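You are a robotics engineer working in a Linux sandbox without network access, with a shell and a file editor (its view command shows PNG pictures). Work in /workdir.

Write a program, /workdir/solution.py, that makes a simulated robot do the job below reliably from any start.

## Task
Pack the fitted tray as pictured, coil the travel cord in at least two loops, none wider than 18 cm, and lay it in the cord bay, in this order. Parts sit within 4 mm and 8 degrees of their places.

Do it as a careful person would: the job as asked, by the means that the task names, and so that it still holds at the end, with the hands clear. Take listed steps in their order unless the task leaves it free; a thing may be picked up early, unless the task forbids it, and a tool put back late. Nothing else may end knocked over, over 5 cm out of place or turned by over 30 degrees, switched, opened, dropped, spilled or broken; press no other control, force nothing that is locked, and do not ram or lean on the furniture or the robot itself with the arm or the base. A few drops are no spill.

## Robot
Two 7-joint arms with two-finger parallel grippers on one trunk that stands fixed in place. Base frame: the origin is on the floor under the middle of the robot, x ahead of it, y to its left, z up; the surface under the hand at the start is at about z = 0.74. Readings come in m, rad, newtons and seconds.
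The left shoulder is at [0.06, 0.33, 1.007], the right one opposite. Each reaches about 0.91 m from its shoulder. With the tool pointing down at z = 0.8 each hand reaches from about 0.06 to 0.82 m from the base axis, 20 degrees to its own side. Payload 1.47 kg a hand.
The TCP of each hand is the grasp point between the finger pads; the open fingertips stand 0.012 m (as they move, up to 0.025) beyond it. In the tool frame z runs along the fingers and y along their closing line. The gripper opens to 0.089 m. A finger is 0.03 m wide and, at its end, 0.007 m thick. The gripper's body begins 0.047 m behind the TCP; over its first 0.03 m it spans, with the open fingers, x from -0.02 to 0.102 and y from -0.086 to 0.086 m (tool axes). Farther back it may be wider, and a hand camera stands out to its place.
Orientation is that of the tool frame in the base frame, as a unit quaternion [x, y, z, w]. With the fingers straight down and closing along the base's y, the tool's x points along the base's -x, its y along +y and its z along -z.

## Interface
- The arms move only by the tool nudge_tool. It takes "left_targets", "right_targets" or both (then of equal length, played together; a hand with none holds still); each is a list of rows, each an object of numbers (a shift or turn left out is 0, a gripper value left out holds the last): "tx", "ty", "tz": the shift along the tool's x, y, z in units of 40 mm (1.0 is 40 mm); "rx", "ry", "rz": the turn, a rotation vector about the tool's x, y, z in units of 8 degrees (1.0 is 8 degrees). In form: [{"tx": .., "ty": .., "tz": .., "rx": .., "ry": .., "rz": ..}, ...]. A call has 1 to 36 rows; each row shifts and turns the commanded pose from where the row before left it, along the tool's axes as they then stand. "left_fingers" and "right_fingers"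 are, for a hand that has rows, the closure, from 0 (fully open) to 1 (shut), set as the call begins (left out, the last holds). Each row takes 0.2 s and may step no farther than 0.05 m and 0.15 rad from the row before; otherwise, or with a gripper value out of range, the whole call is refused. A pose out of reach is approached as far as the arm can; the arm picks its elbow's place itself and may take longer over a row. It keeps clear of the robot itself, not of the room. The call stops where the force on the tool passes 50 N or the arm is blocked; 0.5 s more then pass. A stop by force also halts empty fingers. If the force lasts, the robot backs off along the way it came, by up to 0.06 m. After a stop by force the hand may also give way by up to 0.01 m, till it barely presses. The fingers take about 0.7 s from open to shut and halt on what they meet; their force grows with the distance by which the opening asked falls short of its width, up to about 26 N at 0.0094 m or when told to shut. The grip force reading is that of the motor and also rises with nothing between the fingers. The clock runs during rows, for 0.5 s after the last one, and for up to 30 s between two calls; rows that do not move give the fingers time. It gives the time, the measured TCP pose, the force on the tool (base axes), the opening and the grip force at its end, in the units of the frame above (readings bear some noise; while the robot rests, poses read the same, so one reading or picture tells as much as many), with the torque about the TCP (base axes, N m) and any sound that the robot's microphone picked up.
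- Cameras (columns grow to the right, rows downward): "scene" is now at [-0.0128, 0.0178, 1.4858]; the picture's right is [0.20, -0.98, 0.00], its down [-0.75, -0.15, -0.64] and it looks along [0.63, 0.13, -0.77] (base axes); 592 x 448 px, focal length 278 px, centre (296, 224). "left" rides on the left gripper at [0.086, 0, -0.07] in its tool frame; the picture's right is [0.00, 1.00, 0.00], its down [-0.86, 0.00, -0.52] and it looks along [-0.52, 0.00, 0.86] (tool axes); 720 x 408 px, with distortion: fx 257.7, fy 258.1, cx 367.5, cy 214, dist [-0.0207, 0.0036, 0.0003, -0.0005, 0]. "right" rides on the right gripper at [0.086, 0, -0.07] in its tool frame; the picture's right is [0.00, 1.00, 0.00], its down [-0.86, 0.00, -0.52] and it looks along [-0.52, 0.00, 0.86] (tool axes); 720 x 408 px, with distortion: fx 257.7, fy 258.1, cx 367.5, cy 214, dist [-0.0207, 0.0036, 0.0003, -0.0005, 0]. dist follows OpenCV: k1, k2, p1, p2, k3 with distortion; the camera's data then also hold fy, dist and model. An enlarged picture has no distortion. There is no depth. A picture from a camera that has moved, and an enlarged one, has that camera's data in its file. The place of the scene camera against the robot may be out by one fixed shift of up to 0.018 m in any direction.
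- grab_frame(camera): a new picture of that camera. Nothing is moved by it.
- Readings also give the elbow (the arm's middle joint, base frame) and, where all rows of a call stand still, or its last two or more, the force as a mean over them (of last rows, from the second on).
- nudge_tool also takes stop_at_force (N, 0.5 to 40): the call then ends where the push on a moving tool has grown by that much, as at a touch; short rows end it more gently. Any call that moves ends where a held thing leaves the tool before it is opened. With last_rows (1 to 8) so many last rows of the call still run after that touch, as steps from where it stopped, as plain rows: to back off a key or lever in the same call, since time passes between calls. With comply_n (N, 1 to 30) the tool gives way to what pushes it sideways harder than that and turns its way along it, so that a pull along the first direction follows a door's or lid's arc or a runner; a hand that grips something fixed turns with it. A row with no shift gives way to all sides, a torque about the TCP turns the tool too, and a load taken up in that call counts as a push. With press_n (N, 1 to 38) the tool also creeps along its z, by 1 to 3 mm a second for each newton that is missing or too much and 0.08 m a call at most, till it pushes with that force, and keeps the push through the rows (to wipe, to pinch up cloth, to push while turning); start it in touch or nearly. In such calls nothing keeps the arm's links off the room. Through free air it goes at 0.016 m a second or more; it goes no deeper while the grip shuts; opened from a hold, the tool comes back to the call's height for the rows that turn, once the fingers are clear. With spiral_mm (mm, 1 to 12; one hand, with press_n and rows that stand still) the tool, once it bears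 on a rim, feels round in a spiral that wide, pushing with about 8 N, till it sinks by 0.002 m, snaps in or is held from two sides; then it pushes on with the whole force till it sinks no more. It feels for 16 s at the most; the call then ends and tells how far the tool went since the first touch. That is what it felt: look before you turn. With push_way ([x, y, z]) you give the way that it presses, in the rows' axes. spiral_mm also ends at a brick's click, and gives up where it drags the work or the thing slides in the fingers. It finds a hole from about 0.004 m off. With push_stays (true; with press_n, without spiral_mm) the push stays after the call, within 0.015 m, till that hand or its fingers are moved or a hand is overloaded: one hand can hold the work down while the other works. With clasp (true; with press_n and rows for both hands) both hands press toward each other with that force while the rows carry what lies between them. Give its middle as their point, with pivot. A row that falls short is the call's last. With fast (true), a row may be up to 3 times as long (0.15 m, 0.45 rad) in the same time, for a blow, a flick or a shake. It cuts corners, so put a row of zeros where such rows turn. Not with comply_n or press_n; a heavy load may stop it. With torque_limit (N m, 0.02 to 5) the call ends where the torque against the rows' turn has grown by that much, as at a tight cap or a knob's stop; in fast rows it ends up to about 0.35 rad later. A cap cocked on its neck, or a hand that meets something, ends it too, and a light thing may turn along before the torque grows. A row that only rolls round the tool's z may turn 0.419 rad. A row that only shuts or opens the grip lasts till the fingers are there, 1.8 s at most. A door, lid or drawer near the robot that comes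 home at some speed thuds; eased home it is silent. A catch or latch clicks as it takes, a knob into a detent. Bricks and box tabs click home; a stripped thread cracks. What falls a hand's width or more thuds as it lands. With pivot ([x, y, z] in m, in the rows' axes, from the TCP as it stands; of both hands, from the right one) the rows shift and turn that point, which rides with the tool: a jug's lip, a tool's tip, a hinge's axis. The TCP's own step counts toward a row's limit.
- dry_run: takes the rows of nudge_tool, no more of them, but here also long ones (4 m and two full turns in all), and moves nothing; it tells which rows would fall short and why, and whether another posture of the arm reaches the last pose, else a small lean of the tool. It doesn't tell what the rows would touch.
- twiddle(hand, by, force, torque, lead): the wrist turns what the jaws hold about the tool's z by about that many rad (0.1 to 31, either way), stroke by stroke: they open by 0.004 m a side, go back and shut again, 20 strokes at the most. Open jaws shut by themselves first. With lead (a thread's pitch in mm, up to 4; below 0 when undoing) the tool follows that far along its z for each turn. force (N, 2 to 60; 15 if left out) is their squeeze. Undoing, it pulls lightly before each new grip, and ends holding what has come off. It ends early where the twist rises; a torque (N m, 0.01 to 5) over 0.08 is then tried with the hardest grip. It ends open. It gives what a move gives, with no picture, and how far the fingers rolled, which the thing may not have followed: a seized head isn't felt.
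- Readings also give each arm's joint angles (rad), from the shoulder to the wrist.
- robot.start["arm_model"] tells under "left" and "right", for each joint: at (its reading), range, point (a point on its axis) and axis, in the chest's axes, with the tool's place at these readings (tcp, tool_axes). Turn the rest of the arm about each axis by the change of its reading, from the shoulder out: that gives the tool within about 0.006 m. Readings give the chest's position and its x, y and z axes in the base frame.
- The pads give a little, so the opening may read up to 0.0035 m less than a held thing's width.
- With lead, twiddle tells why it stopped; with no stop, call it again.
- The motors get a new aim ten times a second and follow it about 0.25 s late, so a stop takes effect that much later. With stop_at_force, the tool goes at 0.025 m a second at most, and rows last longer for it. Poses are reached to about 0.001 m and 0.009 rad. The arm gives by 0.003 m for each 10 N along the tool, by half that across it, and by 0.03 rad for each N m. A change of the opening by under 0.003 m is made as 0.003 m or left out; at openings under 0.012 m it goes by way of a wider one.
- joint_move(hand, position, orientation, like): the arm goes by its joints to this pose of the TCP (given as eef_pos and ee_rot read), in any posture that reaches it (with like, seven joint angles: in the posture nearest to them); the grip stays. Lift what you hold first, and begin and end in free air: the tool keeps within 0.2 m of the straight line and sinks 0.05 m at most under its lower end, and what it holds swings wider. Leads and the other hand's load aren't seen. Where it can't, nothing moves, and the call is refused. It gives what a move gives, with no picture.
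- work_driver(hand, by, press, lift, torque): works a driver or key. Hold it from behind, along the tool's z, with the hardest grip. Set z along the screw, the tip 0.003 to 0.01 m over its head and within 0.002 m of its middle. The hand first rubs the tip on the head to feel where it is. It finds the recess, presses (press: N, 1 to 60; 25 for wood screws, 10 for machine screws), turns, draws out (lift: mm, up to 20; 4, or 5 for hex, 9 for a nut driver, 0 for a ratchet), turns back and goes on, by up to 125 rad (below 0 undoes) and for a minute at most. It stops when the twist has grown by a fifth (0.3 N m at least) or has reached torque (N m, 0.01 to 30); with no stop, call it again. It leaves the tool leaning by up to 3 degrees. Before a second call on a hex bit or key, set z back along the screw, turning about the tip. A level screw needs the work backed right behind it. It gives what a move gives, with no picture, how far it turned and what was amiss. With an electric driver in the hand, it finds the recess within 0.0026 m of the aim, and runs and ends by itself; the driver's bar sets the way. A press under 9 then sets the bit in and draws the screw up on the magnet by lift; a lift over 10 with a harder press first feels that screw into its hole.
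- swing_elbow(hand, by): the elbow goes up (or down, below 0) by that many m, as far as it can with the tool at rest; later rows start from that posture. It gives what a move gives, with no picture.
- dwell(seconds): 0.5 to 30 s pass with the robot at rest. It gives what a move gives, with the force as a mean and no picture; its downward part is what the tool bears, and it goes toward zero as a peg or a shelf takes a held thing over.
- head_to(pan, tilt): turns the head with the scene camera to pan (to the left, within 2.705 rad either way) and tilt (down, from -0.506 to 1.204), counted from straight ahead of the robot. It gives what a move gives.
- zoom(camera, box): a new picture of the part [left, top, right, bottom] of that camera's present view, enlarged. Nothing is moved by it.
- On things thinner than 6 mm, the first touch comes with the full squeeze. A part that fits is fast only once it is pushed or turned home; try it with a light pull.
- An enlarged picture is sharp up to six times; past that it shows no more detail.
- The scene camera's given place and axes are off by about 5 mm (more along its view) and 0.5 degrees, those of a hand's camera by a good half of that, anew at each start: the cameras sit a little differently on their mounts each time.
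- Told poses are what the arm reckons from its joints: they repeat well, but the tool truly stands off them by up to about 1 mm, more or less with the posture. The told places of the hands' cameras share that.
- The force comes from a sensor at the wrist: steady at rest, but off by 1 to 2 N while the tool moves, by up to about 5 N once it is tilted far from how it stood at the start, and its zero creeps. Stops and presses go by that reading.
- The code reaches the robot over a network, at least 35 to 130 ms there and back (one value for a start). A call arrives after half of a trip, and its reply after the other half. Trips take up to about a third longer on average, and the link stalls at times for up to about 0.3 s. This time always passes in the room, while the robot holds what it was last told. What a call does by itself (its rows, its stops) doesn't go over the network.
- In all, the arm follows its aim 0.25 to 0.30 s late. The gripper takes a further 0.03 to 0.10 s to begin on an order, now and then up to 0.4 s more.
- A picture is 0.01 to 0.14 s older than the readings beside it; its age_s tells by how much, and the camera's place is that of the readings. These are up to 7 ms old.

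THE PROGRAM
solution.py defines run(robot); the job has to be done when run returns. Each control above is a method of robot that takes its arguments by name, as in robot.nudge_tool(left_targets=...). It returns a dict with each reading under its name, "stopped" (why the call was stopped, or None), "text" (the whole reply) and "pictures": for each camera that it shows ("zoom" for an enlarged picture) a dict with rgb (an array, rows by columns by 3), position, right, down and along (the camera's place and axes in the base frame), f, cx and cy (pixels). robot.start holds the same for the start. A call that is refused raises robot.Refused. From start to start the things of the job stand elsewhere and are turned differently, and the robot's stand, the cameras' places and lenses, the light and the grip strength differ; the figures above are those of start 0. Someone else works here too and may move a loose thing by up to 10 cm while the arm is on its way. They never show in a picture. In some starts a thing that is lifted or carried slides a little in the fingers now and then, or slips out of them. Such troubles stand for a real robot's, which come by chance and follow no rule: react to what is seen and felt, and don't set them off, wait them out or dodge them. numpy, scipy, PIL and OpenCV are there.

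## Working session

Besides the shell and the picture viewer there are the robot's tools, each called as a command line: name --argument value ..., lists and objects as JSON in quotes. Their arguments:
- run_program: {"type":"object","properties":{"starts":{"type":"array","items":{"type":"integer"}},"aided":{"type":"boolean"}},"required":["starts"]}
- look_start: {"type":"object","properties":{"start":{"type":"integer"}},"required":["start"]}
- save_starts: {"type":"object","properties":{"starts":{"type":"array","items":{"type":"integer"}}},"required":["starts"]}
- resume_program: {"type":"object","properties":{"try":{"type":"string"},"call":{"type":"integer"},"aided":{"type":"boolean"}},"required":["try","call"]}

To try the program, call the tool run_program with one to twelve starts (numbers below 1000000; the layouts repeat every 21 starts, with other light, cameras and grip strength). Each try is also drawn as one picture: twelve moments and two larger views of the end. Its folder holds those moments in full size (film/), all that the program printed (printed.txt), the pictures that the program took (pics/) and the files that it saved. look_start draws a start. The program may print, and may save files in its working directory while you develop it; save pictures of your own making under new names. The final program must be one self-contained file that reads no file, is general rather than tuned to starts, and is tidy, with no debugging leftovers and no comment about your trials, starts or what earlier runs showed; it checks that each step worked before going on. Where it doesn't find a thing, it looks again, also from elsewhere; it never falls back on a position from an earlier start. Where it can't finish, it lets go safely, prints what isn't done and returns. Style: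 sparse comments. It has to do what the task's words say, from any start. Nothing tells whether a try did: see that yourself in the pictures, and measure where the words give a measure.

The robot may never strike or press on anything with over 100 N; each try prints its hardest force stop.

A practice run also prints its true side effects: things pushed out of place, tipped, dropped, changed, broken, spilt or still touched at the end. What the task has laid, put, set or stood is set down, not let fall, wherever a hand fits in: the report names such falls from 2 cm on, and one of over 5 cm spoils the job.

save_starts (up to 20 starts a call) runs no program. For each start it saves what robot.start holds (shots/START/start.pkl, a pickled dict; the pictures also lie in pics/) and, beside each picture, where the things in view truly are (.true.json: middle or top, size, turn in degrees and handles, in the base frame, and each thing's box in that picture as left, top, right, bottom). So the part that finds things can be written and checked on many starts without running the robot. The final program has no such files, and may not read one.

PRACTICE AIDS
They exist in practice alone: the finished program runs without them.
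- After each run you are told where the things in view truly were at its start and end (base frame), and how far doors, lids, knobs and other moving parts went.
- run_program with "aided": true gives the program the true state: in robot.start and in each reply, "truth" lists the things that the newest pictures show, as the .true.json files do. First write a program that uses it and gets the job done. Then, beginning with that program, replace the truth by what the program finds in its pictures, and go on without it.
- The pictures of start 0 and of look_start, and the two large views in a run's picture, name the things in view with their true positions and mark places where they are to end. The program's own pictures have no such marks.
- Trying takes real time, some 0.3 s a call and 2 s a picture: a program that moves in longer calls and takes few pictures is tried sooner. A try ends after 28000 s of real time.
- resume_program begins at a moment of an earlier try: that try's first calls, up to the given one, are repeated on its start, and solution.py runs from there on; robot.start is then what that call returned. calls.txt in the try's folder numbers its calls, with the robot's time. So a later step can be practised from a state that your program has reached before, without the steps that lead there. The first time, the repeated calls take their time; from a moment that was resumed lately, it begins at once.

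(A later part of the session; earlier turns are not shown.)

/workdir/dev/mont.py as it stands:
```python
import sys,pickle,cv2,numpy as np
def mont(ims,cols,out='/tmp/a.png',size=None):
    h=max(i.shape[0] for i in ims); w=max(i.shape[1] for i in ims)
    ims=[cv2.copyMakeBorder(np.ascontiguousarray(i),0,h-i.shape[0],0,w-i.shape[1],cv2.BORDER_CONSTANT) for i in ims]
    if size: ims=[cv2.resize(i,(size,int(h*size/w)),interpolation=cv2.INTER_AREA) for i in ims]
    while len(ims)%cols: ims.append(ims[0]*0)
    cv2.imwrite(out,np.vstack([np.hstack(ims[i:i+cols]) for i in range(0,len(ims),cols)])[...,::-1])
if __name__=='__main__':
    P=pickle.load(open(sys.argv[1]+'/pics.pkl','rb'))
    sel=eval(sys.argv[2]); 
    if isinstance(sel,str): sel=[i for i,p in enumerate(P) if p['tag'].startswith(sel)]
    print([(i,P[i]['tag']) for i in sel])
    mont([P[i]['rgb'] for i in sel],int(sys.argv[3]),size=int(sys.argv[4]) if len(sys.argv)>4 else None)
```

```bash
cd /workdir; cat dev/src/62_coil.py dev/shim.py dev/e_all.py dev/e_c1.py dev/lib.py
```

```text
# ---------------------------------------------------------------- coiling the cord

# The cord is springy, so no twist may stay in it. Its plug is first led round to lie across it; this ring is
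# then pinched shut and turned once more round on its way into the bay, which makes the second loop.
# Keys of a stroke: x, y in the tray's frame, z, the heading of the cord in the grip, and the hand's lean along x and y.
STRETCH = vec((-0.225, -0.66, 1.0, -80), (-0.175, -0.61, 0.90, -60), (-0.005, -0.45, 0.80, 10), (0.055, -0.40, 0.79, 40))
AROUND = vec((0.095, -0.36, 0.80, 60), (0.055, -0.23, 0.82, 130), (-0.065, -0.17, 0.83, 200), (-0.145, -0.2, 0.81, 245),
             (-0.23, -0.2, 0.795, 250), (-0.33, -0.228, 0.785, 244))
RAISED = vec(-0.205, -0.30, 0.88, -85)
ROUND_AGAIN = vec((-0.2, -0.35, 0.91, 75), (-0.125, -0.35, 0.83, 80), (-0.138, -0.276, 0.825, 112), (-0.176, -0.21, 0.825, 142),
                  (-0.22, -0.16, 0.82, 168), (-0.25, -0.125, 0.81, 185), (-0.25, -0.125, 0.79, 185))
INTO_BAY = vec((-0.165, -0.16, 0.82, 208, 30), (-0.135, -0.172, 0.83, 245, 30), (-0.105, -0.17, 0.83, 285, 10),
               (-0.10, -0.14, 0.865, 300, 0), (-0.08, -0.13, 0.865, 340, 0), (-0.08, -0.152, 0.82, 346, 0), (-0.08, -0.158, 0.777, 348, 0))
OVER_BAY = [((-0.04, -0.16, 0.27), (-0.04, -0.17), 90), ((-0.14, -0.15, 0.27), (-0.05, -0.17), 90),
            ((0.03, -0.15, 0.27), (-0.04, -0.17), 90), ((-0.07, -0.1, 0.27), (-0.12, -0.1), 0)]
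LEAD, PINCH_AT, TAIL = 0.21, 0.62, 0.05  # from the dryer to the first and to the second loop, and from that to the plug
WATCH = ((-0.27, 0.08, 0.28), (-0.2, -0.04), -75)
PLUG_GRIP = TABLE + 0.026
OVER_CORD = [((-0.205, -0.36, 0.38), (-0.205, -0.36), 90), ((-0.005, -0.16, 0.38), (-0.105, -0.13), 90),
             ((-0.275, -0.16, 0.38), (-0.205, -0.11), 90), ((-0.175, -0.01, 0.38), (-0.175, 0.02), 90)]
Crossing = collections.namedtuple("Crossing", "first tail point heading angle")


def crossing(cord):
    """Where the cord's end lies across it, or None."""
    fine = resample(cord, 0.002)
    s, angle = np.linspace(0, CORD_LENGTH, len(fine)), headings(fine)
    apart = np.linalg.norm(fine[:, None, :2] - fine[:, :2], axis=2)
    apart[(s[:, None] > s - 0.25) | (s < 0.8) | (s[:, None] < 0.35)] = 1
    i, j = np.unravel_index(apart.argmin(), apart.shape)
    between = angle[i] - angle[j] + 360
    if apart[i, j] < 0.004 and 10 < between < 130:
        return Crossing(s[i], CORD_LENGTH - s[j], (fine[i] + fine[j]) / 2, angle[i] - between / 2, between)
    return None


def leaned(hand, p, R):
    """The same attitude, tipped outward as far as the arm needs to reach the point."""
    way, angle = outward(hand, p), np.radians(np.arange(0, 45, 0.5))
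    far, high = (p - hand.chain.shoulder) @ way, p[2] - hand.chain.shoulder[2]
    wrist = np.hypot(far - 0.247 * np.sin(angle) - 0.076 * np.cos(angle), high + 0.247 * np.cos(angle) - 0.076 * np.sin(angle))
    more = angle[(wrist < 0.638).argmax()] - np.arcsin(R[:, 2] @ way)
    return turn(max(more, 0) * np.clip((far - 0.55) / 0.07, 0, 1) * np.cross(way, UP)) @ R


class Coiler(Packer):
    """Coils the cord with the right hand; back tells whether the tool's x points back along the cord."""

    def pose(self, key, back):
        p, course, bank = from_tray(self.room.tray, key[:3]), self.room.tray[2] + np.radians(key[3]), np.radians(key[4:].sum())
        R = leaned(self.right, p, turn(bank * yawed(course)[:, 0]) @ aim(course - np.pi * back))
        return p - 0.022 * (R[:, 2] + UP), R

    def key(self, point, course):
        return np.r_[to_tray(self.room.tray, point), course - np.degrees(self.room.tray[2])]

    def stroke(self, keys, back):
        keys, poses = [np.r_[key, 0][:5] for key in keys], []
        for a, b in zip(keys, keys[1:]):
            n = int(max(np.linalg.norm(b[:3] - a[:3]) / 0.022, np.linalg.norm(b[3:] - a[3:]) / 7)) + 1
            poses += [self.pose(key, back) for key in np.linspace(a, b, n + 1)[1:]]
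        stop = self.right.follow(poses)
        log("stroke", stop, keys[-1][:4], (self.right.p - poses[-1][0]) * 1000, np.degrees(np.linalg.norm(rotvec(self.right.R.T @ poses[-1][1]))).round(1), self.right.read("joint angles").round(2), self.right.gap)  #D
        return stop

    def line(self, views, search=LOOSE, length=CORD_LENGTH):
        dryer = self.room.parts["dryer"]
        root = moved(dryer, vec(0.054, 0, 0) + 0.136 * HANDLE_WAY)
        return trace_cord(views, root, dryer[:3, :3] @ HANDLE_WAY, self.room.tray, search, length)

    def trace(self, stops=OVER_CORD):
        """The cord's line and the plug's pose."""
        self.right.fingers(0)
        views = self.tour(self.right, self.room.tray, stops)
        cord, support = self.line(views)
        plug, score = self.find_plug(views, cord[-1])
        log("trace", support.mean().round(2), support.min().round(2), "end", to_tray(self.room.tray, cord[-1]), headings(cord)[-1].round(), "plug", to_tray(self.room.tray, plug[:3, 3]), np.degrees(heading(plug[:3, 0])).round(), round(score, 2), *[np.array([x]).ravel() for x in crossing(cord) or ()]); np.save(f"trace_{TAG[0]}.npy", cord)  #D
        return cord, plug

    def find_plug(self, views, near):
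        spots = near * [1, 1, 0] + box_points(*[np.arange(-0.06, 0.06, 0.004)] * 2, [TABLE])
        spots[self.room.on_tray(spots), 2] = FLOOR
        return find("plug", views, spots)

    def take_plug(self, plug, course, back):
        """Grip the plug, which points about along course; gives the key of the grip."""
        hand = self.right
        for height in (HOVER, 0):
            course += np.degrees(wrap(heading(plug[:3, 0]) - np.radians(course)))
            key = self.key(vec(*(plug[:3, 3] - 0.006 * plug[:3, 0])[:2], plug[2, 3] + 0.017), course)
            p, R = self.pose(key, back)
            if height:
                self.go(hand, p + height * UP, R)
                hand.fingers(0.05)
                fit, score = best_fit("plug", [plug], [hand.look(plug[:3, 3], 0.16)], vec(0.004, 0.004, 0, 0, 0, 0.1), (5, 3, 2, 1.5))
                log("plug", (fit - plug)[:3, 3] * 1000, round(score, 2))  #D
                if score < 0.25:
                    raise Trouble("the plug has been moved")
                plug = fit
        hand.move(p + 0.025 * UP, R)
        if hand.move(p, R, stop_at_force=6) or not 0.02 < hand.fingers(0) < 0.033:
            self.release(hand, 0.05)
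            raise Trouble("the grip on the plug is wrong")
        return key

    def lead(self, plug, course, keys, back):
        """Take the plug through the keys and set it down under the last; gives about where it lies."""
        hand = self.right
        first = self.take_plug(plug, course, back)
        last = vec(*keys[-1][:2], PLUG_GRIP + 0.0005, keys[-1][3])
        self.stroke([first, first + vec(0, 0, 0.025, 0), *keys, last + vec(0, 0, 0.012, 0)], back)
        hand.move(*self.pose(last, back), step=0.002, stop_at_force=3)
        if hand.gap < 0.015:
            hand.move(hand.p + HOVER * UP)
            raise Trouble("the plug slipped out of the fingers")
        for gap in (0.029, 0.033, 0.04, 0.05, 0.065):
            hand.fingers(gap)
        hand.move(hand.p + 0.025 * UP, step=0.004)
        hand.move(hand.p + 0.05 * UP)

    def make_loop(self):
        TAG[0] = "a"  #D
        cord, plug = self.trace()
        self.lead(plug, headings(cord)[-1], STRETCH, False)
        TAG[0] = "b"  #D
        self.right.fingers(0)
        spot = from_tray(self.room.tray, STRETCH[-1, :3])
        plug, score = self.find_plug(self.tour(self.right, spot, ROUND, 0.25), spot)
        log("plug", to_tray(self.room.tray, plug[:3, 3]), np.degrees(heading(plug[:3, 0])).round(), round(score, 2))  #D
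        self.lead(plug, STRETCH[-1, 3], AROUND, True)

    def adjust_loop(self):
        """Shift the plug till the crossing is where it should be."""
        for i in range(4):
            TAG[0] = f"c{i}"  #D
            cord, plug = self.trace()
            cross = crossing(cord)
            if cross and abs(cross.first - PINCH_AT) < 0.014 and abs(cross.tail - TAIL) < 0.013:
                return cross
            course = headings(cord)[-1]
            course += np.degrees(wrap(heading(plug[:3, 0]) - np.radians(course)))
            shift = (cord[round(PINCH_AT / CORD_STEP)] - cord[round((CORD_LENGTH - TAIL) / CORD_STEP)]) * [1, 1, 0]
            log("shift", shift)  #D
            self.lead(plug, course, [self.key(plug[:3, 3] - 0.006 * plug[:3, 0] + shift + 0.035 * UP, course)], True)
        raise Trouble("the cord does not stay in a loop")

    def gather(self, p, R, gaps):
        """Find the table with the open fingers and shut them along it."""
        hand = self.right
        hand.move(vec(*p[:2], TABLE + tip_depth(gaps[0]) - 0.004), R, step=0.001, stop_at_force=3)
        ground = hand.p[2] - tip_depth(hand.gap)
        log("touch", round(ground, 4))  #D
        for gap in gaps[1:]:
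            hand.move(vec(*p[:2], ground + tip_depth(max(gap, 0.005)) + 0.0002), R, right_fingers=1 - gap / FULL_GAP)
        for _ in range(4):
            hand.fingers(0)
            log("pinch", hand.gap, hand.read("gripper_force"))  #D
            if hand.read("gripper_force") > 20:
                break
            hand.fingers(hand.gap + 0.0032)

    def pinch(self, cross):
        """Grip both strands at the crossing, with the wrist flipped so that it can turn on afterwards."""
        hand, gaps = self.right, (0.072, 0.062, 0.053, 0.044, 0.034, 0.024, 0.014, 0)
        key = self.key(vec(*cross.point[:2], TABLE + tip_depth(0.005)), cross.heading)
        p, R = self.pose(key, True)
        q, _ = hand.chain.inverse(p + 0.16 * UP, R @ yawed(np.pi))
        q[0, 4:6] = 2.9, -q[0, 5]
        hand.jump(p + 0.16 * UP, R, hand.chain.inverse(p + 0.16 * UP, R, q, 100, 0.35)[0][0])
        hand.fingers(gaps[0])
        hand.move(p + 0.003 * UP, R)
        self.gather(p, R, gaps)
        return key

    def swap_wrist(self, p, R, q):
        """Go over to another posture of the wrist in small steps, the TCP on a straight line."""
        hand = self.right
        start, angles = hand.p, hand.read("joint angles")
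        for u in np.linspace(0, 1, 11)[1:]:
            step = angles + u * (q - angles)
            for _ in range(10):
                tcp, tool, points, axes = hand.chain.forward(step)
                step[[0, 1, 3]] += np.linalg.solve(np.cross(axes[0], tcp[0] - points[0])[[0, 1, 3]].T, start + u * (p - start) - tcp[0])
            hand.jump(tcp[0], tool[0], step)

    def watch(self, length):
        """The first stretch of the cord, seen from both hands."""
        middle = from_tray(self.room.tray, vec(-0.16, -0.15, 0.76))
        return self.line([self.left.look(middle, 0.3), self.right.look()], LIFTED, length)[0]

    def lead_round(self, key):
        """Lead the pinched ring round to the cord's first stretch."""
        hand = self.right
        self.stroke([key, key + vec(0, 0, 0.04, 0), RAISED], True)
        p, R = self.pose(ROUND_AGAIN[0], True)
        self.swap_wrist(p, R, hand.chain.inverse(p, R)[0][0])
        eye, target, facing = WATCH
        centre = vec(*self.room.tray[:2], TABLE)
        self.travel(self.left, *viewpoint(centre + eye, centre + [*target, 0.02], np.radians(facing)))
        TAG[0] = "w"  #D
        self.stroke(ROUND_AGAIN, True)
        return ROUND_AGAIN[-1]

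    def take_lead(self, key):
        """Take the cord's first stretch into the grip too, and lift it; gives the key reached."""
        hand, course = self.right, ROUND_AGAIN[-1, 3]
        inward = yawed(np.radians(course))[:, 1]
        for z in (0.785, 0.777):
            cord = self.watch(LEAD + 0.04)
            last, key = key, self.key(vec(*cord[round(LEAD / CORD_STEP), :2], z) - 0.018 * inward, course)
            log("lower", key * [1000, 1000, 1000, 1], ((cord[18::3] - hand.p) @ hand.R * 1000).round().astype(int).tolist())  #D
            if np.abs(key[:2] - [-0.215, -0.125]).max() > 0.075:
                raise Trouble("the cord does not leave the dryer as it should")
            self.stroke([last, key], True)
        for u in (0.2, 0.4, 0.7, 1):
            p, R = self.pose(key + u * vec(*0.016 * inward, 12), True)
            hand.move(p, R, right_fingers=1 - 0.054 * u / FULL_GAP)
        key += vec(*0.016 * inward, 12)
        self.watch(0.02)  #D
        self.gather(p, R, (0.054, 0.044, 0.034, 0.024, 0.014, 0))
        key[2] = hand.p[2]
        raised = vec(*(key[:2] + [0.012, -0.008]), 0.80, 200, 15)
        self.stroke([key, raised], True)
        return raised

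    def holds_lead(self):
        hand = self.right
        end = (self.watch(LEAD - 0.03)[-1] - hand.p) @ hand.R
        log("lead", end * 1000)  #D
        return end[2] < 0.034

    def stow(self, key):
        hand = self.right
        self.stroke([key, *INTO_BAY[:3]], True)
        self.watch(0.02)  #D
        self.stroke(INTO_BAY[2:5], True)
        self.watch(0.02)  #D
        self.stroke(INTO_BAY[4:], True)
        self.watch(0.02)  #D
        for gap in (0.012, 0.018, 0.026):
            hand.fingers(gap)
        hand.move(hand.p + 0.03 * UP, step=0.004)
        hand.move(hand.p + 0.09 * UP)

    def coil(self):
        self.make_loop()
        key = self.lead_round(self.pinch(self.adjust_loop()))
        for _ in range(3):
            key = self.take_lead(key)
            if self.holds_lead():
                break
        self.stow(key)
        TAG[0] = "z"  #D
        self.right.fingers(0)
        self.tour(self.right, self.room.tray, OVER_BAY, 0.4)
import pickle
def shim(robot):
    if 'arm_model' not in robot.start:
        r = robot.dwell(seconds=0.5); robot.start.update({k: v for k, v in r.items() if k != 'pictures'})
        robot.start['chest position'] = [0, 0, 0]; robot.start['chest axes'] = np.eye(3); robot.start['arm_model'] = {}
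        for h, g in (('left', 1), ('right', -1)):
            y = .33 * g
            robot.start['arm_model'][h] = dict(at=[0] * 7, range=[[-3.05433, 3.05433], [-2.02458, 2.05949], [-3.05433, 3.05433], [-0.05236, 3.15905], [-3.05433, 3.05433], [-1.65806, 3.10669], [-3.05433, 3.05433]],
                 point=[[.06, y, 1.007], [.06, y, 1.007], [.06, y, 1.3], [.1125, y, 1.3], [.035, y, 1.6425], [.035, y, 1.6425], [-.041, y, 1.7395]],
                 axis=[[0, 0, -g], [0, 1., 0]] * 3 + [[0, 0, -g]], tcp=[-.041, y, 1.8893], tool_axes=np.diag([-1., -1, 1]))
SAVED = []; TAG = ['']
_init = View.__init__
def _keep(self, picture, tcp, gap, mount, tint=None):
    _init(self, picture, tcp, gap, mount, tint); self.n = len(SAVED)
    SAVED.append(dict(picture, tcp=tcp, gap=gap, mount=np.array(mount), tint=tint, tag=TAG[0]))
View.__init__ = _keep
def dump(): pickle.dump(SAVED, open('pics.pkl', 'wb'))
CAL0 = {'left': np.array([-2.0, 0.8, -8.1, 0.7, -0.3, 2.3]) / 1000, 'right': np.array([-3.2, -0.4, 3.5, -0.3, -0.9, -4.3]) / 1000}
np.set_printoptions(precision=4, suppress=True, linewidth=200)
def log(*a): print(*[np.round(x, 4 if np.abs(x).max() < 1.0 else 1) if isinstance(x, np.ndarray) and x.size else x[:18] + '..' + x[30:75] if isinstance(x, str) and x.startswith('stopped') else x for x in a], f'#{len(SAVED)}', file=open('log.txt', 'a'), flush=True)
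exec_spy = True
TN={'diffuser':'diffuser bowl','nozzle':'styling nozzle','adapter':'plug adapter','spray':'heat spray','cap':'heat spray cap','brush':'round brush','dryer':'blue travel dryer','plug':'travel dryer plug','tray':'fitted tray'}
def truth(b, name):
    t = b.link.reading.get('truth') or []; t = t['things'] if isinstance(t, dict) else t
    return next((x for x in t if x['name'] == TN[name]), None)
def spy(b):
    cf = b.confirm
    def confirm(name, views, *a):
        out = cf(name, views, *a); t = truth(b, name)
        if t and not out: log('TRUEAT', name, t['centre'], t['tilt'], t['yaw'])
        return out
    b.confirm = confirm
def keep(b): pickle.dump((b.room.tray, b.room.parts, b.left.mount, b.left.tint, b.right.mount, b.right.tint, b.room.seen, b.room.walls), open('room.pkl', 'wb'))
NCALL = [0]
_call = Link.call
def counted(self, control, **a): NCALL[0] += 1; return _call(self, control, **a)
Link.call = counted
def run(robot):
    import traceback
    shim(robot); b = Coiler(robot); spy(b)
    try:
        b.survey()
        for name in ORDER: b.pack(name)
        keep(b); log('PACKED at call', NCALL[0])
        b.coil()
        b.park(b.left); b.park(b.right)
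    except Trouble as t: print('gave up:', t)
    except Exception: print(traceback.format_exc()[-600:])
    finally: dump(); keep(b)
def run(robot):
    b = restore(robot); R, L = b.right, b.left
    try:
        b.refit_tray(b.tour(R, b.room.tray, RIGHT_TRAY), b.others(None))
        b.coil()
    except Trouble as t: print('gave up', t)
    finally: dump()
import glob as _g, os as _o
for _f in sorted(_g.glob('/workdir/dev/src/*.py')): exec(compile(open(_f).read(), _f, 'exec'))
import pickle, time, sys
from mont import mont
np.set_printoptions(precision=4, suppress=True, linewidth=200)
def load(run, tag=None):
    d = sorted(_g.glob(f'/workdir/runs/{run}*'))[0]; out = []
    for p in pickle.load(open(d + '/pics.pkl', 'rb')):
        if 'mount' in p and (tag is None or p['tag'] == tag):
            v = View(p, p['tcp'], p['gap'], p['mount'], p.get('tint')); v.raw = p; v.tag = p['tag']; out.append(v)
    return out
def dots(v, X, col=(255, 0, 0), im=None, r=1.2):
    im = np.ascontiguousarray(v.raw['rgb']).copy() if im is None else im
    for u in v.project(np.reshape(X, (-1, 3))):
        if np.abs(u).max() < 5e3: cv2.circle(im, tuple(np.round(u * 16).astype(int)), int(r * 16), col, -1, cv2.LINE_AA, 4)
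    return im
def fakestart():
    return pickle.load(open('/workdir/shots/0/start.pkl', 'rb'))
def log(*a): pass
```

```bash
cd /workdir; cat dev/n1.py; cat dev/m1.py; cat dev/rod2.py; cat dev/cw.py; cat dev/t_coil.py; cat dev/ctx_048_start8.py | cut -c1-400; cat dev/mkctx.py; ls runs | tail -20
```

```text
from m1 import *
ROUND=[(-0.125,-0.35,0.83,80),(-0.138,-0.276,0.825,112),(-0.176,-0.21,0.825,142),(-0.22,-0.16,0.82,168),(-0.25,-0.125,0.81,185),(-0.25,-0.125,0.79,185)]
def KB(k):
    k=np.r_[k,0,0][:6]; h=np.radians(k[3]); lx,ly=-k[4]*np.sin(h)+k[5]*np.cos(h),k[4]*np.cos(h)+k[5]*np.sin(h); R=tool(k[3],lx,ly)
    return np.r_[k[:3]-.022*(R[:,2]+[0,0,1]),k[3],lx,ly]
def stroke(r,keys,ims=None,speed=.12):
    for a,b in zip(keys,keys[1:]):
        a,b=np.r_[a,0,0][:6],np.r_[b,0,0][:6]; n=int(abs(b[3]-a[3])/30)+1 if a[4] or b[4] else 1
        for k in np.linspace(a,b,n+1)[1:]: r.to(leaned(r,KB(k)+T6),rest=0,speed=speed)
        if ims is not None: ims.append(tile(r,' '.join(f'{v:.3g}' for v in b[:5]).replace('0.','.')))
def third(r,lead,slots):
    p,a=r.point(lead); k=np.array([p[0],p[1],.777,185,0,0]); r.setgap(.14); r.to(k,rest=0); p,a=r.point(lead); k=np.array([p[0],p[1],.7655,197,0,0]); r.to(k+[0,0,.008,0,0,0],rest=0); p,R=r.pose(); G=[]
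    i=int(lead/r.l); q,Q=r.frame(i); t=R[:,0]; ax=np.cross(Q[:,0],t); W=Rot.from_rotvec(ax/np.linalg.norm(ax)*np.arccos(Q[:,0]@t)).as_matrix()@Q
    r.m.eq_obj2id[2]=r.ids[i]; r.d.eq_active[2]=1; a,b,A,B=R.T@(q-p),np.array([-(lead-i*r.l),0,.0222]),Rot.from_matrix(R.T@Q),Rot.from_matrix(R.T@W); z=r.m.eq_data[:2,5].copy()
    for u in np.linspace(0,1,11)[1:]:
        r.m.eq_data[2,:3]=0; r.m.eq_data[2,3:6]=a+u*(b-a); r.m.eq_data[2,6:10]=np.roll((A*Rot.from_rotvec(u*(A.inv()*B).as_rotvec())).as_quat(),1); r.m.eq_data[:2,5]=z-min(1,2*u)*slots; r.wait(.03)
    r.jaws(.0098,.15); return np.r_[k[:2]-TRAY[:2],.7735,197]
@functools.lru_cache(None)
def ready3(seed,il,i0,it):
    r=held(seed,i0*.001,it*.001); stroke(r,[(-.105,-.28,.9,75)]+ROUND); key=third(r,il*.001,.0054+.004*(seed%2)); return r,[a.copy() for a in KEEP(r)],r.at.copy(),r.g,key
def begin3(seed,lead,s0,tail):
    r,A,at,g,key=ready3(seed,*[int(round(v*1000)) for v in (lead,s0,tail)]); r.d.warning.number[:]=0
    for a,b in zip(KEEP(r),A): a[:]=b
    r.d.qacc_warmstart[:]=0; r.bad=0; r.at=at.copy(); r.setgap(g); r.sh=SH['right'][seed%3]; mujoco.mj_forward(r.m,r.d); return r,key
def report(r):
    X=r.nodes(); Y=X[5:,:2]; st=stats(r); return f"z{X[:,2].mean()*1000-740:.0f}/{st['zmax']} o{st['out']} w{np.linalg.norm(Y[:,None]-Y,axis=2).max()*1000:.0f} t{st['turn']}"
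def place(seed,lead,s0,tail,K,ims=None):
    r,key=begin3(seed,lead,s0,tail); stroke(r,[key,(key[0]+.012,key[1]-.008,.80,200,15)]+list(K),ims); r.drop(.02,.6); return r
K0=[(-0.165,-0.16,0.82,208,30),(-0.135,-0.172,0.83,245,30),(-0.105,-0.17,0.83,285,10),(-0.10,-0.14,0.865,300,0),(-0.08,-0.13,0.865,340,0),(-0.08,-0.152,0.82,346,0),(-0.08,-0.158,0.777,348,0)]
if __name__=='__main__':
    rows=[]
    for seed,lead in ((0,.21),(1,.21),(2,.22),(3,.22),(4,.2)):
        t=time.time(); I=[]; r=place(seed,lead,.625,.05,K0,I); I.append(tile(r,report(r))); rows.append(I[1:]); print(report(r),time.time()-t)
    page(rows)
import sys; _A=sys.argv[1:]; sys.argv=sys.argv[:1]
from k1 import *
sys.argv+=_A
T6=np.r_[TRAY[:2],0,0,0,0]
def K6(k): return np.r_[k,np.zeros(6-len(k))]+T6
def tile(r,txt="",S=480):
    X=r.nodes()-TRAY; q,Q=r.frame(); q=q-TRAY; im=np.full((int(.47*S),int(.46*S),3),255,np.uint8); top=lambda p:(int((.10-p[1])*S),int((.10-p[0])*S))
    for a,b in (((-.123,-.186),(.123,.186)),((.045,-.186),(.045,-.01)),((-.055,-.01),(.045,-.01))): cv2.rectangle(im,top(a),top(b),(200,170,120),1)
    for c,rr in (((.01,.048),.04),((.09,.028),.014)): cv2.circle(im,top(c),int(rr*S),(150,150,150),1)
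    cv2.line(im,top(D1[0]-TRAY+[.054,0,0]),top(D1[0]-TRAY+ROOT),(190,190,190),10)
    X=np.r_[X,[q+.068*Q[:,0]]]
    for i in np.argsort(X[1:,2]+X[:-1,2]):
        z=(X[i,2]+X[i+1,2])/2; c=(0,0,0) if z<.758 else (0,150,0) if z<.769 else (255,140,0) if z<.79 else (255,0,0) if z<.85 else (0,0,255)
        cv2.line(im,top(X[i]),top(X[i+1]),c,6 if i==len(X)-2 else 2,cv2.LINE_AA)
    for s in (.15,.3,.45): cv2.circle(im,top(r.point(s)[0]-TRAY),3,(0,200,200),-1)
    p,R=r.pose()
    if p[2]<1.9: p=p-TRAY+.0245*R[:,2]; cv2.circle(im,top(p),5,(200,0,200),1); cv2.line(im,top(p),top(p+.03*R[:,0]),(200,0,200),1)
    cv2.putText(im,txt,(3,12),0,.4,(0,0,0),1,cv2.LINE_AA); cv2.rectangle(im,(0,0),im.shape[1::-1],(0,0,0),1); return im
def go(r,keys,ims=None,speed=.15):
    for k in keys:
        r.to(leaned(r,K6(k)),rest=0,speed=speed)
        if ims is not None: ims.append(tile(r,' '.join(f'{v:.3g}' for v in k[:4]).replace('0.','.')))
def end(r,ims=None):
    h=r.score(); r.drop(.02,.6); s=r.score()
    if ims is not None: ims.append(tile(r,'%.0f %.0f t%.2f'%(h,s,stats(r)['turn'])))
    return h,s
def page(rows,out='/tmp/a.png'):
    n=max(map(len,rows)); z=rows[0][0]*0+255; cv2.imwrite(out,np.vstack([np.hstack(list(r)+[z]*(n-len(r))) for r in rows])[...,::-1])
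if __name__=='__main__':
    W=[(0.068,-0.187,0.893,100,0.5,8.5),(0.038,-0.042,0.946,105,1,17),(-0.026,0.012,0.90,152,10,10.5),(-0.177,-0.016,0.892,221,19,4),(-0.143,-0.002,0.835,362,8,-2.5),(-0.052,-0.151,0.777,350,-3.5,-9)]
    PULL=[(.06,-.17,.9,100),(.02,.03,.93,170),(-.10,.02,.92,240),(-.11,-.2,.86,280),(-.09,-.2,.81,300),(-.05,-.16,.777,350)]
    FAR=[(.09,-.17,.86,90),(.09,.05,.90,160),(-.03,.07,.90,230),(-.05,-.05,.86,300),(.03,-.13,.82,370),(-.03,-.16,.777,370)]
    rows=[]
    for K,seed,s0 in ((W,0,.64),(W,1,.64),(PULL,0,.64),(PULL,0,.58),(FAR,0,.64),(FAR,0,.58)):
        r=held(seed,s0,.05); I=[tile(r)]; go(r,K,I); end(r,I); rows.append(I)
    page(rows)
import os; os.environ['OMP_NUM_THREADS']='1'; os.environ['OPENBLAS_NUM_THREADS']='1'
from rod import *
import rod
mujoco.set_mju_user_warning(lambda m:None)
C=TRAY+[-.039,-.098,0]
def tool(h,lx=0,ly=0): return Rot.from_rotvec(np.radians([ly,-lx,0])).as_matrix()@aim(np.radians(h))
class Sim(Rod):
    def __init__(s,Lg=0.155,gj=1.0,mu=0.45,mplug=0.025,N=40,rho=0.03,dt=0.007,tau=0.03,mutray=None,muf=0.8,muc=None,tilt=1.0,drop=.012,lscale=1.015,mend=1.0,it=40,packed=True,dr=(0,0,0),dz=0,mroot=2,muplug=None,cx=0.037):
        s.N=N; s.dt=dt; Dr=(D0[0]+[0,0,-.0055*(1-tilt)],Rot.from_rotvec(np.array([.24*tilt,.14*tilt,-.022])).as_matrix()); Q=Dr[1]@Rot.from_rotvec(dr).as_matrix(); Dr=(Dr[0]+Dr[1]@ROOT-Q@ROOT+[0,0,dz],Q); P=rest(N,Dr,drop); P=P[0]+(P-P[0])*lscale
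        l=np.linalg.norm(np.diff(P,axis=0),axis=1).mean(); s.l=l; k=rho*9.81*Lg**3/l; mutray=mutray or mu; muc=muc or mu; Fs=[]
        for i in range(N+1):
            t=(P[i+1]-P[i]) if i<N else np.array([0,-1,0.055]); t=t/np.linalg.norm(t); y=np.cross([0,0,1],t); y/=np.linalg.norm(y); Fs.append(np.array([t,y,np.cross(t,y)]).T)
        body=''; pp,pR=Dr
        for i in range(N+1):
            body+=f'<body name="c{i}" pos="{f(pR.T@(P[i]-pp))}" quat="{f(wxyz(pR.T@Fs[i]))}">'; pp,pR=P[i],Fs[i]; m=mroot if i==0 else mend if i==N else 1
            for ax,kk in (('0 1 0',k*m),('0 0 1',k*m),('1 0 0',k*gj*m)): body+=f'<joint type="hinge" axis="{ax}" stiffness="{kk}" damping="{kk*tau}" armature="{k*dt*dt}"/>'
            if i<N: body+=f'<geom type="capsule" fromto="0 0 0 {np.linalg.norm(P[i+1]-P[i])} 0 0" size="0.0025" mass="{rho*l}" friction="{muc}" contype="1" conaffinity="1"/>'
            else: body+=f'<geom type="capsule" fromto="0.005 0 0 0.02 0 0" size="0.006" mass="{mplug*.2}" friction="{muc}"/><geom type="box" pos="0.037 0 0" size="0.015 0.0135 0.0085" mass="{mplug*.75}" friction="{muplug or muc}" priority="{2 if muplug else 0}"/><geom type="box" pos="0.06 0 0" size="0.008 0.007 0.003" mass="{mplug*.05}" friction="{muc}"/>'
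        body+='</body>'*(N+1)
        def box(x0,x1,y0,y1,z1): return f'<geom type="box" pos="{f(TRAY+[(x0+x1)/2,(y0+y1)/2,.72+(z1+.02)/2])}" size="{f([(x1-x0)/2,(y1-y0)/2,(z1+.02)/2])}" friction="{mutray}" priority="1" contype="0"/>'
        tray=box(-.125,.125,-.188,.188,.005)+box(-.125,-.121,-.188,.188,.029)+box(.121,.125,-.188,.188,.029)+box(-.125,.125,-.188,-.184,.029)+box(.043,.047,-.188,-.008,.029)+box(-.055,.047,-.012,-.008,.029)+box(-.098,-.052,.034,.05,.043)
        for c,r,h in (((.01,.048),.04,.03),((.01,.048),.025,.061),((.09,.028),.014,.079)) if packed else (): tray+=f'<geom type="cylinder" pos="{f(TRAY+[*c,.74+h/2])}" size="{r} {h/2}" friction="{mu}" contype="0"/>'
        tray+=f'<geom type="capsule" fromto="{f(TRAY+[.086,-.11,.761])} {f(TRAY+[.086,-.16,.761])}" size="0.016" friction="{mu}" contype="0"/><geom type="box" pos="0.888 0.14 0.873" euler="0 40 0" size="0.003 0.19 0.172" friction="{mu}" contype="0"/>'
        h0=np.array([.054,0,0]); g=f'contype="0" friction="{muf}" priority="1"'
        hand=f'''<body name="hand" pos="0 0 2" gravcomp="1"><freejoint/><inertial pos="0 0 0" mass="1000" diaginertia="100 100 100"/>
<geom name="f0" type="box" size="0.013 0.0035 0.036" {g}/><geom name="f1" type="box" size="0.013 0.0035 0.036" {g}/><geom name="f2" type="box" size="0.012 0.006 0.024" {g}/><geom name="f3" type="box" size="0.012 0.006 0.024" {g}/>
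<geom type="box" pos="0 0 -0.085" size="0.025 0.05 0.04" {g}/><geom type="box" pos="0.086 0 -0.08" size="0.015 0.02 0.015" {g}/></body>'''
        welds=''.join(f'<weld body1="hand" body2="c{N}" active="false" solref="{2*dt} 1" solimp="0.999 0.9999 0.001" torquescale="0.3"/>' for i in range(4))
        xml=f'''<mujoco><option timestep="{dt}" integrator="implicitfast" cone="elliptic" impratio="3" iterations="{it}" jacobian="dense" solver="PGS" tolerance="1e-9"><flag midphase="disable"/></option>
<default><geom solref="{2*dt} 1" solimp="0.99 0.999 0.001"/></default><worldbody><geom type="plane" pos="0 0 0.74" size="2 2 1" friction="{mu}" priority="1" contype="0"/>{tray}
<body name="dryer" mocap="true" pos="{f(Dr[0])}" quat="{f(wxyz(Dr[1]))}"><geom type="capsule" fromto="{f(h0)} {f(h0+.105*HD)}" size="0.015" contype="0" friction="{mu}"/><geom type="capsule" fromto="{f(h0+.11*HD)} {f(h0+.134*HD)}" size="0.0055" contype="0" friction="{mu}"/><geom type="capsule" fromto="0.036 0 0 0.1 0 0" size="0.035" contype="0" friction="{mu}"/>{body}</body>{hand}</worldbody><contact><exclude body1="dryer" body2="c0"/></contact><equality>{welds}</equality></mujoco>'''
        s.m=mujoco.MjModel.from_xml_string(xml); s.d=mujoco.MjData(s.m); s.ids=[s.m.body(f'c{i}').id for i in range(N+1)]; s.mid={'dryer':0}; s.fg=[s.m.geom(f'f{i}').id for i in range(4)]
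        s.m.geom_sameframe[s.fg]=0; s.setgap(.03); mujoco.mj_forward(s.m,s.d); s.bad=0
    def setgap(s,g):
        s.g=g; s.m.geom_pos[s.fg]=[[0,g/2+.0035,-.0115],[0,-g/2-.0035,-.0115],[0,g/2+.0105,-.024],[0,-g/2-.0105,-.024]]
    def pose(s,n='hand'):
        if n=='dryer': return Rod.pose(s,n)
        if n=='left': return np.array([0,0,2.]),np.eye(3)
        return s.d.qpos[-7:-4].copy(),Rot.from_quat(np.roll(s.d.qpos[-4:],-1)).as_matrix()
    def set(s,p,R): s.d.qpos[-7:-4]=p; s.d.qpos[-4:]=wxyz(R); s.d.qvel[-6:]=0
    def go(s,a,b,speed=.2,rest=.1):
        """a, b: x,y,z,heading,lean x,lean y"""
        a=np.r_[a,np.zeros(6-len(a))]; b=np.r_[b,np.zeros(6-len(b))]; T=max(np.linalg.norm(b[:3]-a[:3])/speed,abs(b[3]-a[3])/(speed*450),.2); K=max(2,int(T/s.dt/8))
        P=a+(b-a)*(np.arange(K+1)/K)[:,None]; Q=Rot.from_rotvec(np.radians(np.c_[P[:,5],-P[:,4],0*P[:,0]]))*Rot.from_euler('Z',np.radians(P[:,3])[:,None])*Rot.from_rotvec([np.pi,0,0])
        W=(Q[:-1].inv()*Q[1:]).as_rotvec()/(8*s.dt); q=np.roll(Q.as_quat(),1,1); v=(b-a)[:3]/(K*8*s.dt)
        for i in range(K):
            s.d.qpos[-7:-4]=P[i,:3]; s.d.qpos[-4:]=q[i]; s.d.qvel[-6:-3]=v; s.d.qvel[-3:]=W[i]; mujoco.mj_step(s.m,s.d,8)
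        s.d.qpos[-7:-4]=P[-1,:3]; s.d.qpos[-4:]=q[-1]; s.d.qvel[-6:]=0; s.wait(rest); s.at=b
    def to(s,b,**k): s.go(s.at,b,**k)
    def jaws(s,g,T=.25):
        mu=s.m.geom_friction[s.fg,0].copy()
        if g<s.g: s.m.geom_friction[s.fg,0]=.05
        for x in np.linspace(s.g,g,16): s.setgap(x); s.wait(T/16)
        s.m.geom_friction[s.fg,0]=mu
    def between(s):
        p,R=s.pose(); X=(s.nodes()-p)@R; out=[]
        for i in range(1,s.N):
            if X[i,0]*X[i+1,0]<=0:
                c=X[i]+(X[i+1]-X[i])*X[i,0]/(X[i,0]-X[i+1,0])
                if abs(c[1])<s.g/2+.002 and -.02<c[2]<.026: out.append(i)
        return out
    def weld(s,idx):
        p,R=s.pose()
        for e,i in enumerate(idx[:4]):
            q,Q=s.frame(i); s.m.eq_obj2id[e]=s.ids[i]; s.m.eq_data[e,:3]=0; s.m.eq_data[e,3:6]=R.T@(q-p); s.m.eq_data[e,6:10]=wxyz(R.T@Q); s.d.eq_active[e]=1
    def point(s,sv):
        X=s.nodes(); u=np.arange(len(X))*s.l; g=lambda v:np.array([np.interp(v,u,X[:,k]) for k in range(3)]); t=g(sv+.02)-g(sv-.02)
        return g(sv),np.degrees(np.arctan2(t[1],t[0]))
    def floor(s,p): return .7455 if abs(p[0]-TRAY[0])<.13 and abs(p[1]-TRAY[1])<.193 else .7403
    def cord(s,sv,ref,dh=0,gap=.022):
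        p,a=s.point(sv); a=dedup(a,ref)+dh; k=np.array([p[0],p[1],max(s.floor(p),p[2]-.006)+.0243,a,0,0]); s.setgap(gap); s.go(k+[0,0,.05,0,0,0],k,rest=0)
        n=max(1,len(s.between())); s.jaws(.0053*n); idx=s.between(); s.weld(idx); return idx
    def plug(s,ref):
        q,Q=s.frame(); a=dedup(np.degrees(np.arctan2(Q[1,0],Q[0,0])),ref); p=q+.03*Q[:,0]; k=np.array([p[0],p[1],max(s.floor(p),p[2]-.008)+.0245,a,0,0]); s.setgap(.045); s.go(k+[0,0,.05,0,0,0],k,rest=0)
        y=Q.T@tool(a)[:,1]; s.jaws(2*(abs(y[1])*.0135+abs(y[2])*.0085)+.0005); idx=[s.N]+[i for i in s.between() if i<s.N-2]; s.weld(idx); return idx
    def drop(s,gap,wait=.8):
        s.d.eq_active[:]=0; s.jaws(gap); p,R=s.pose(); b=s.at.copy(); b[:3]-=.09*R[:,2]; s.to(b,rest=0); s.set([0,0,2.],R); s.wait(wait)
    def score(s):
        X=s.nodes(); q,Q=s.frame(); X=np.r_[X,[q+.03*Q[:,0],q+.065*Q[:,0]]]
        if s.d.warning.number.any() or not np.isfinite(X).all(): return 300.
        c=X-C; st=stats(s); out=np.linalg.norm(np.maximum(np.abs(c[3:,:2])-[.080,.084],0),axis=1)*1000; w=np.ones(len(out)); w[-2:]=2; w[:3]=.3
        up=np.maximum(X[6:,2]-.765,0)*1000; Y=X[4:-2,:2]; wide=np.linalg.norm(Y[:,None]-Y,axis=2).max()*1000
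        return float(np.sqrt(out)@w*.5+out.max()*.3+up.mean()*1.5+up.max()*.15+min(1,max(0,2.25-st['turn']))*50+min(1,max(0,2.35-st['wind']))*30+.2*min(80,max(0,wide-172)))
def part(s,i0,i1,turn):
    X=s.nodes(); q,Q=s.frame(); X=np.r_[X,[q+.03*Q[:,0],q+.065*Q[:,0]]]; X=X[int(i0/s.l):int(i1/s.l)+1]
    if s.d.warning.number.any() or not np.isfinite(X).all(): return 300.
    T=np.diff(X,axis=0); a=np.unwrap(np.arctan2(T[:,1],T[:,0])); out=np.linalg.norm(np.maximum(np.abs((X-C)[:,:2])-[.080,.084],0),axis=1)*1000; up=np.maximum(X[:,2]-.76,0)*1000
    return float(np.sqrt(out).sum()*.5+up.mean()*1.5+min(1,max(0,turn-(a[-1]-a[0])/6.283))*50)
def world(seed,spread=1.):
    g=np.random.default_rng(seed); e=lambda v:np.exp(g.normal()*v*spread)
    r=Sim(Lg=.155*e(.06),gj=1.0*e(.12),mu=.45*e(.12),mutray=.45*e(.2),muc=.45*e(.25),mplug=.025*e(.3),tilt=1+g.normal()*.1*spread,lscale=1.012+g.normal()*.006*spread,N=int(g.integers(38,43))); seated(r); return r
def show(r,txt=''): return draw(r,txt)
from lib import *
# cw.py RUN tag i0 i1 [cols] [width]
run,tag=sys.argv[1:3]; d=sorted(__import__('glob').glob(f'/workdir/runs/{run}*'))[0]; P=[p for p in pickle.load(open(d+'/pics.pkl','rb')) if p['tag'] in tag.split(',')][int(sys.argv[3]):int(sys.argv[4])]
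c=int(sys.argv[5]) if len(sys.argv)>5 else 4; w=int(sys.argv[6]) if len(sys.argv)>6 else 450; ims=[cv2.resize(p['rgb'],(w,w*17//30),interpolation=cv2.INTER_AREA) for p in P]
for i,m in enumerate(ims): cv2.putText(m,str(i+int(sys.argv[3])),(5,15),0,.55,(255,255,0),1)
while len(ims)%c: ims.append(ims[0]*0)
cv2.imwrite('/tmp/a.png',np.vstack([np.hstack(ims[i:i+c]) for i in range(0,len(ims),c)])[...,::-1])
import lib
from t_lead import *
def tile(v,c,tray,box=(-.3,.1,-.3,.06),S=900,z=.755):
    x0,x1,y0,y1=box; X,Y=np.meshgrid(np.arange(x1,x0,-1/S),np.arange(y1,y0,-1/S),indexing='ij')
    im=sample(np.asarray(v.raw['rgb'],np.float32),v.project(from_tray(tray,np.stack([X,Y,0*X+z],-1))),0); im=(255*(im/255)**.7).astype(np.uint8)
    P=to_tray(tray,v.on_plane(v.project(c),z))
    for i,p in enumerate(P): cv2.circle(im,(int((y1-p[1])*S),int((x1-p[0])*S)),2,cv2.applyColorMap(np.uint8([[i*255//len(P)]]),cv2.COLORMAP_JET)[0,0].tolist(),-1)
    return im
def show(ims,n=5):
    while len(ims)%n and len(ims)>n: ims.append(ims[0]*0)
    cv2.imwrite('/tmp/a.png',np.vstack([np.hstack(ims[i:i+n]) for i in range(0,len(ims),n)])[...,::-1])
if __name__=='__main__':
    ims=[]; D=[(run,ctx(run),load(run,'z')[:4]) for run in sys.argv[1].split(',')]
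    for par in eval(sys.argv[2]):
      for run,(tray,parts),vs in D:
        t=time.time(); c,s=tr(vs,tray,parts,par); H=headings(c); P=to_tray(tray,c); out=np.abs(P-np.clip(P,*COILED.box))[:,:2].max(1)
        print('  ',run,round(time.time()-t,1),'s',s.mean().round(2),s.min().round(2),'turns',((H[-1]-H[0])/360).round(2),'z',c[:,2].mean().round(3),c[20:,2].max().round(3),P[-1].round(3),'w',np.round(loop_widths(c),3),'out',out.max().round(3),(out>.003).sum()); ims.append(tile(vs[0],c,tray))
    show(ims)
import zlib, base64
def restore(robot):
    shim(robot); b = Coiler(robot); r = b.room
    r.tray, r.parts, b.left.mount, b.left.tint, b.right.mount, b.right.tint, seen, r.walls = pickle.loads(zlib.decompress(base64.b64decode(b'eNrt3W2MHHUBx/G9PgEFReUgvNAgGiMXI/KUCHseWx6aKGcbchITBMQ+HVeBUq/XaDnASizYcHogC4miBuReiJEYRfCsQhN8CFEj+AIxKkqVFFChGqJiItTd25vu7u3z7dPM7Of3TQi93bud+f/+353Z2dnZncvuuH1FYi6XpU+aOm7L9qu37jj58g3XjG86+ertV01sXjc+vm5Heuqoy8c3bbhmy7aJ8e0bJtK3p6eWz90zPXXYlo25u9yeHk7sSp/
    r.seen = seen.astype(np.float32); b.cord_trails = False; return b
def snap(b, tag, box=(130, 150, 430, 377)): SAVED.append(dict(b.link.call('zoom', camera='scene', box=list(box))['pictures']['zoom'], tag=tag))
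def leftwatch(b):
    t = b.room.tray * [1, 1, 0]; b.left.fingers(0); b.travel(b.left, *viewpoint(t + vec(-.175, .22, 1.1), t + vec(-.085, -.15, .8), -1.3))
def watchl(b, tag, size=.42):
    TAG[0] = tag; b.left.look(b.room.tray * [1, 1, 0] + vec(-.06, -.12, .8), size)

def stereo(b, tag, size=.42, eyes=((-.30, .17, 1.05), (-.04, .30, 1.10))):
    t = b.room.tray * [1, 1, 0]; c = t + vec(-.07, -.11, .80); L = b.left; TAG[0] = tag
    P = []
    for e in eyes:
        e = t + e; R = aim(heading(e - c)); P.append((e - R @ CAMERA_AT, R))
    order = sorted(range(len(P)), key=lambda i: np.linalg.norm(P[i][0] - L.p)); n = len(SAVED)
    for i in order:
        if np.linalg.norm(P[i][0] - L.p) > .01: b.travel(L, *P[i])
        L.look(c, size)
    SAVED[n:] = [SAVED[n + order.index(i)] for i in range(len(P))]
import sys,pickle,zlib,base64,numpy as np
d=sys.argv[1]; t=list(pickle.load(open(f'/workdir/runs/{d}/room.pkl','rb'))); t[6]=np.round(t[6],2).astype(np.float16)
open(f'/workdir/dev/ctx_{d}.py','w').write(f'''import zlib, base64
def restore(robot):
    shim(robot); b = Coiler(robot); r = b.room
    r.tray, r.parts, b.left.mount, b.left.tint, b.right.mount, b.right.tint, seen, r.walls = pickle.loads(zlib.decompress(base64.b64decode({base64.b64encode(zlib.compress(pickle.dumps(t),9))!r})))
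    r.seen = seen.astype(np.float32); b.cord_trails = False; return b
def snap(b, tag, box=(130, 150, 430, 377)): SAVED.append(dict(b.link.call('zoom', camera='scene', box=list(box))['pictures']['zoom'], tag=tag))
def leftwatch(b):
    t = b.room.tray * [1, 1, 0]; b.left.fingers(0); b.travel(b.left, *viewpoint(t + vec(-.175, .22, 1.1), t + vec(-.085, -.15, .8), -1.3))
def watchl(b, tag, size=.42):
    TAG[0] = tag; b.left.look(b.room.tray * [1, 1, 0] + vec(-.06, -.12, .8), size)
''')
open(f'/workdir/dev/ctx_{d}.py','a').write('''
def stereo(b, tag, size=.42, eyes=((-.30, .17, 1.05), (-.04, .30, 1.10))):
    t = b.room.tray * [1, 1, 0]; c = t + vec(-.07, -.11, .80); L = b.left; TAG[0] = tag
    P = []
    for e in eyes:
        e = t + e; R = aim(heading(e - c)); P.append((e - R @ CAMERA_AT, R))
    order = sorted(range(len(P)), key=lambda i: np.linalg.norm(P[i][0] - L.p)); n = len(SAVED)
    for i in order:
        if np.linalg.norm(P[i][0] - L.p) > .01: b.travel(L, *P[i])
        L.look(c, size)
    SAVED[n:] = [SAVED[n + order.index(i)] for i in range(len(P))]
''')
034_start7
035_start7
036_start7
037_start7
038_start2
039_start2
040_start2
041_start2
042_start2
043_start2
044_start2
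045_start2
046_start2
047_start2
048_start10
048_start11
048_start8
048_start9
049_start8
050_start3
```

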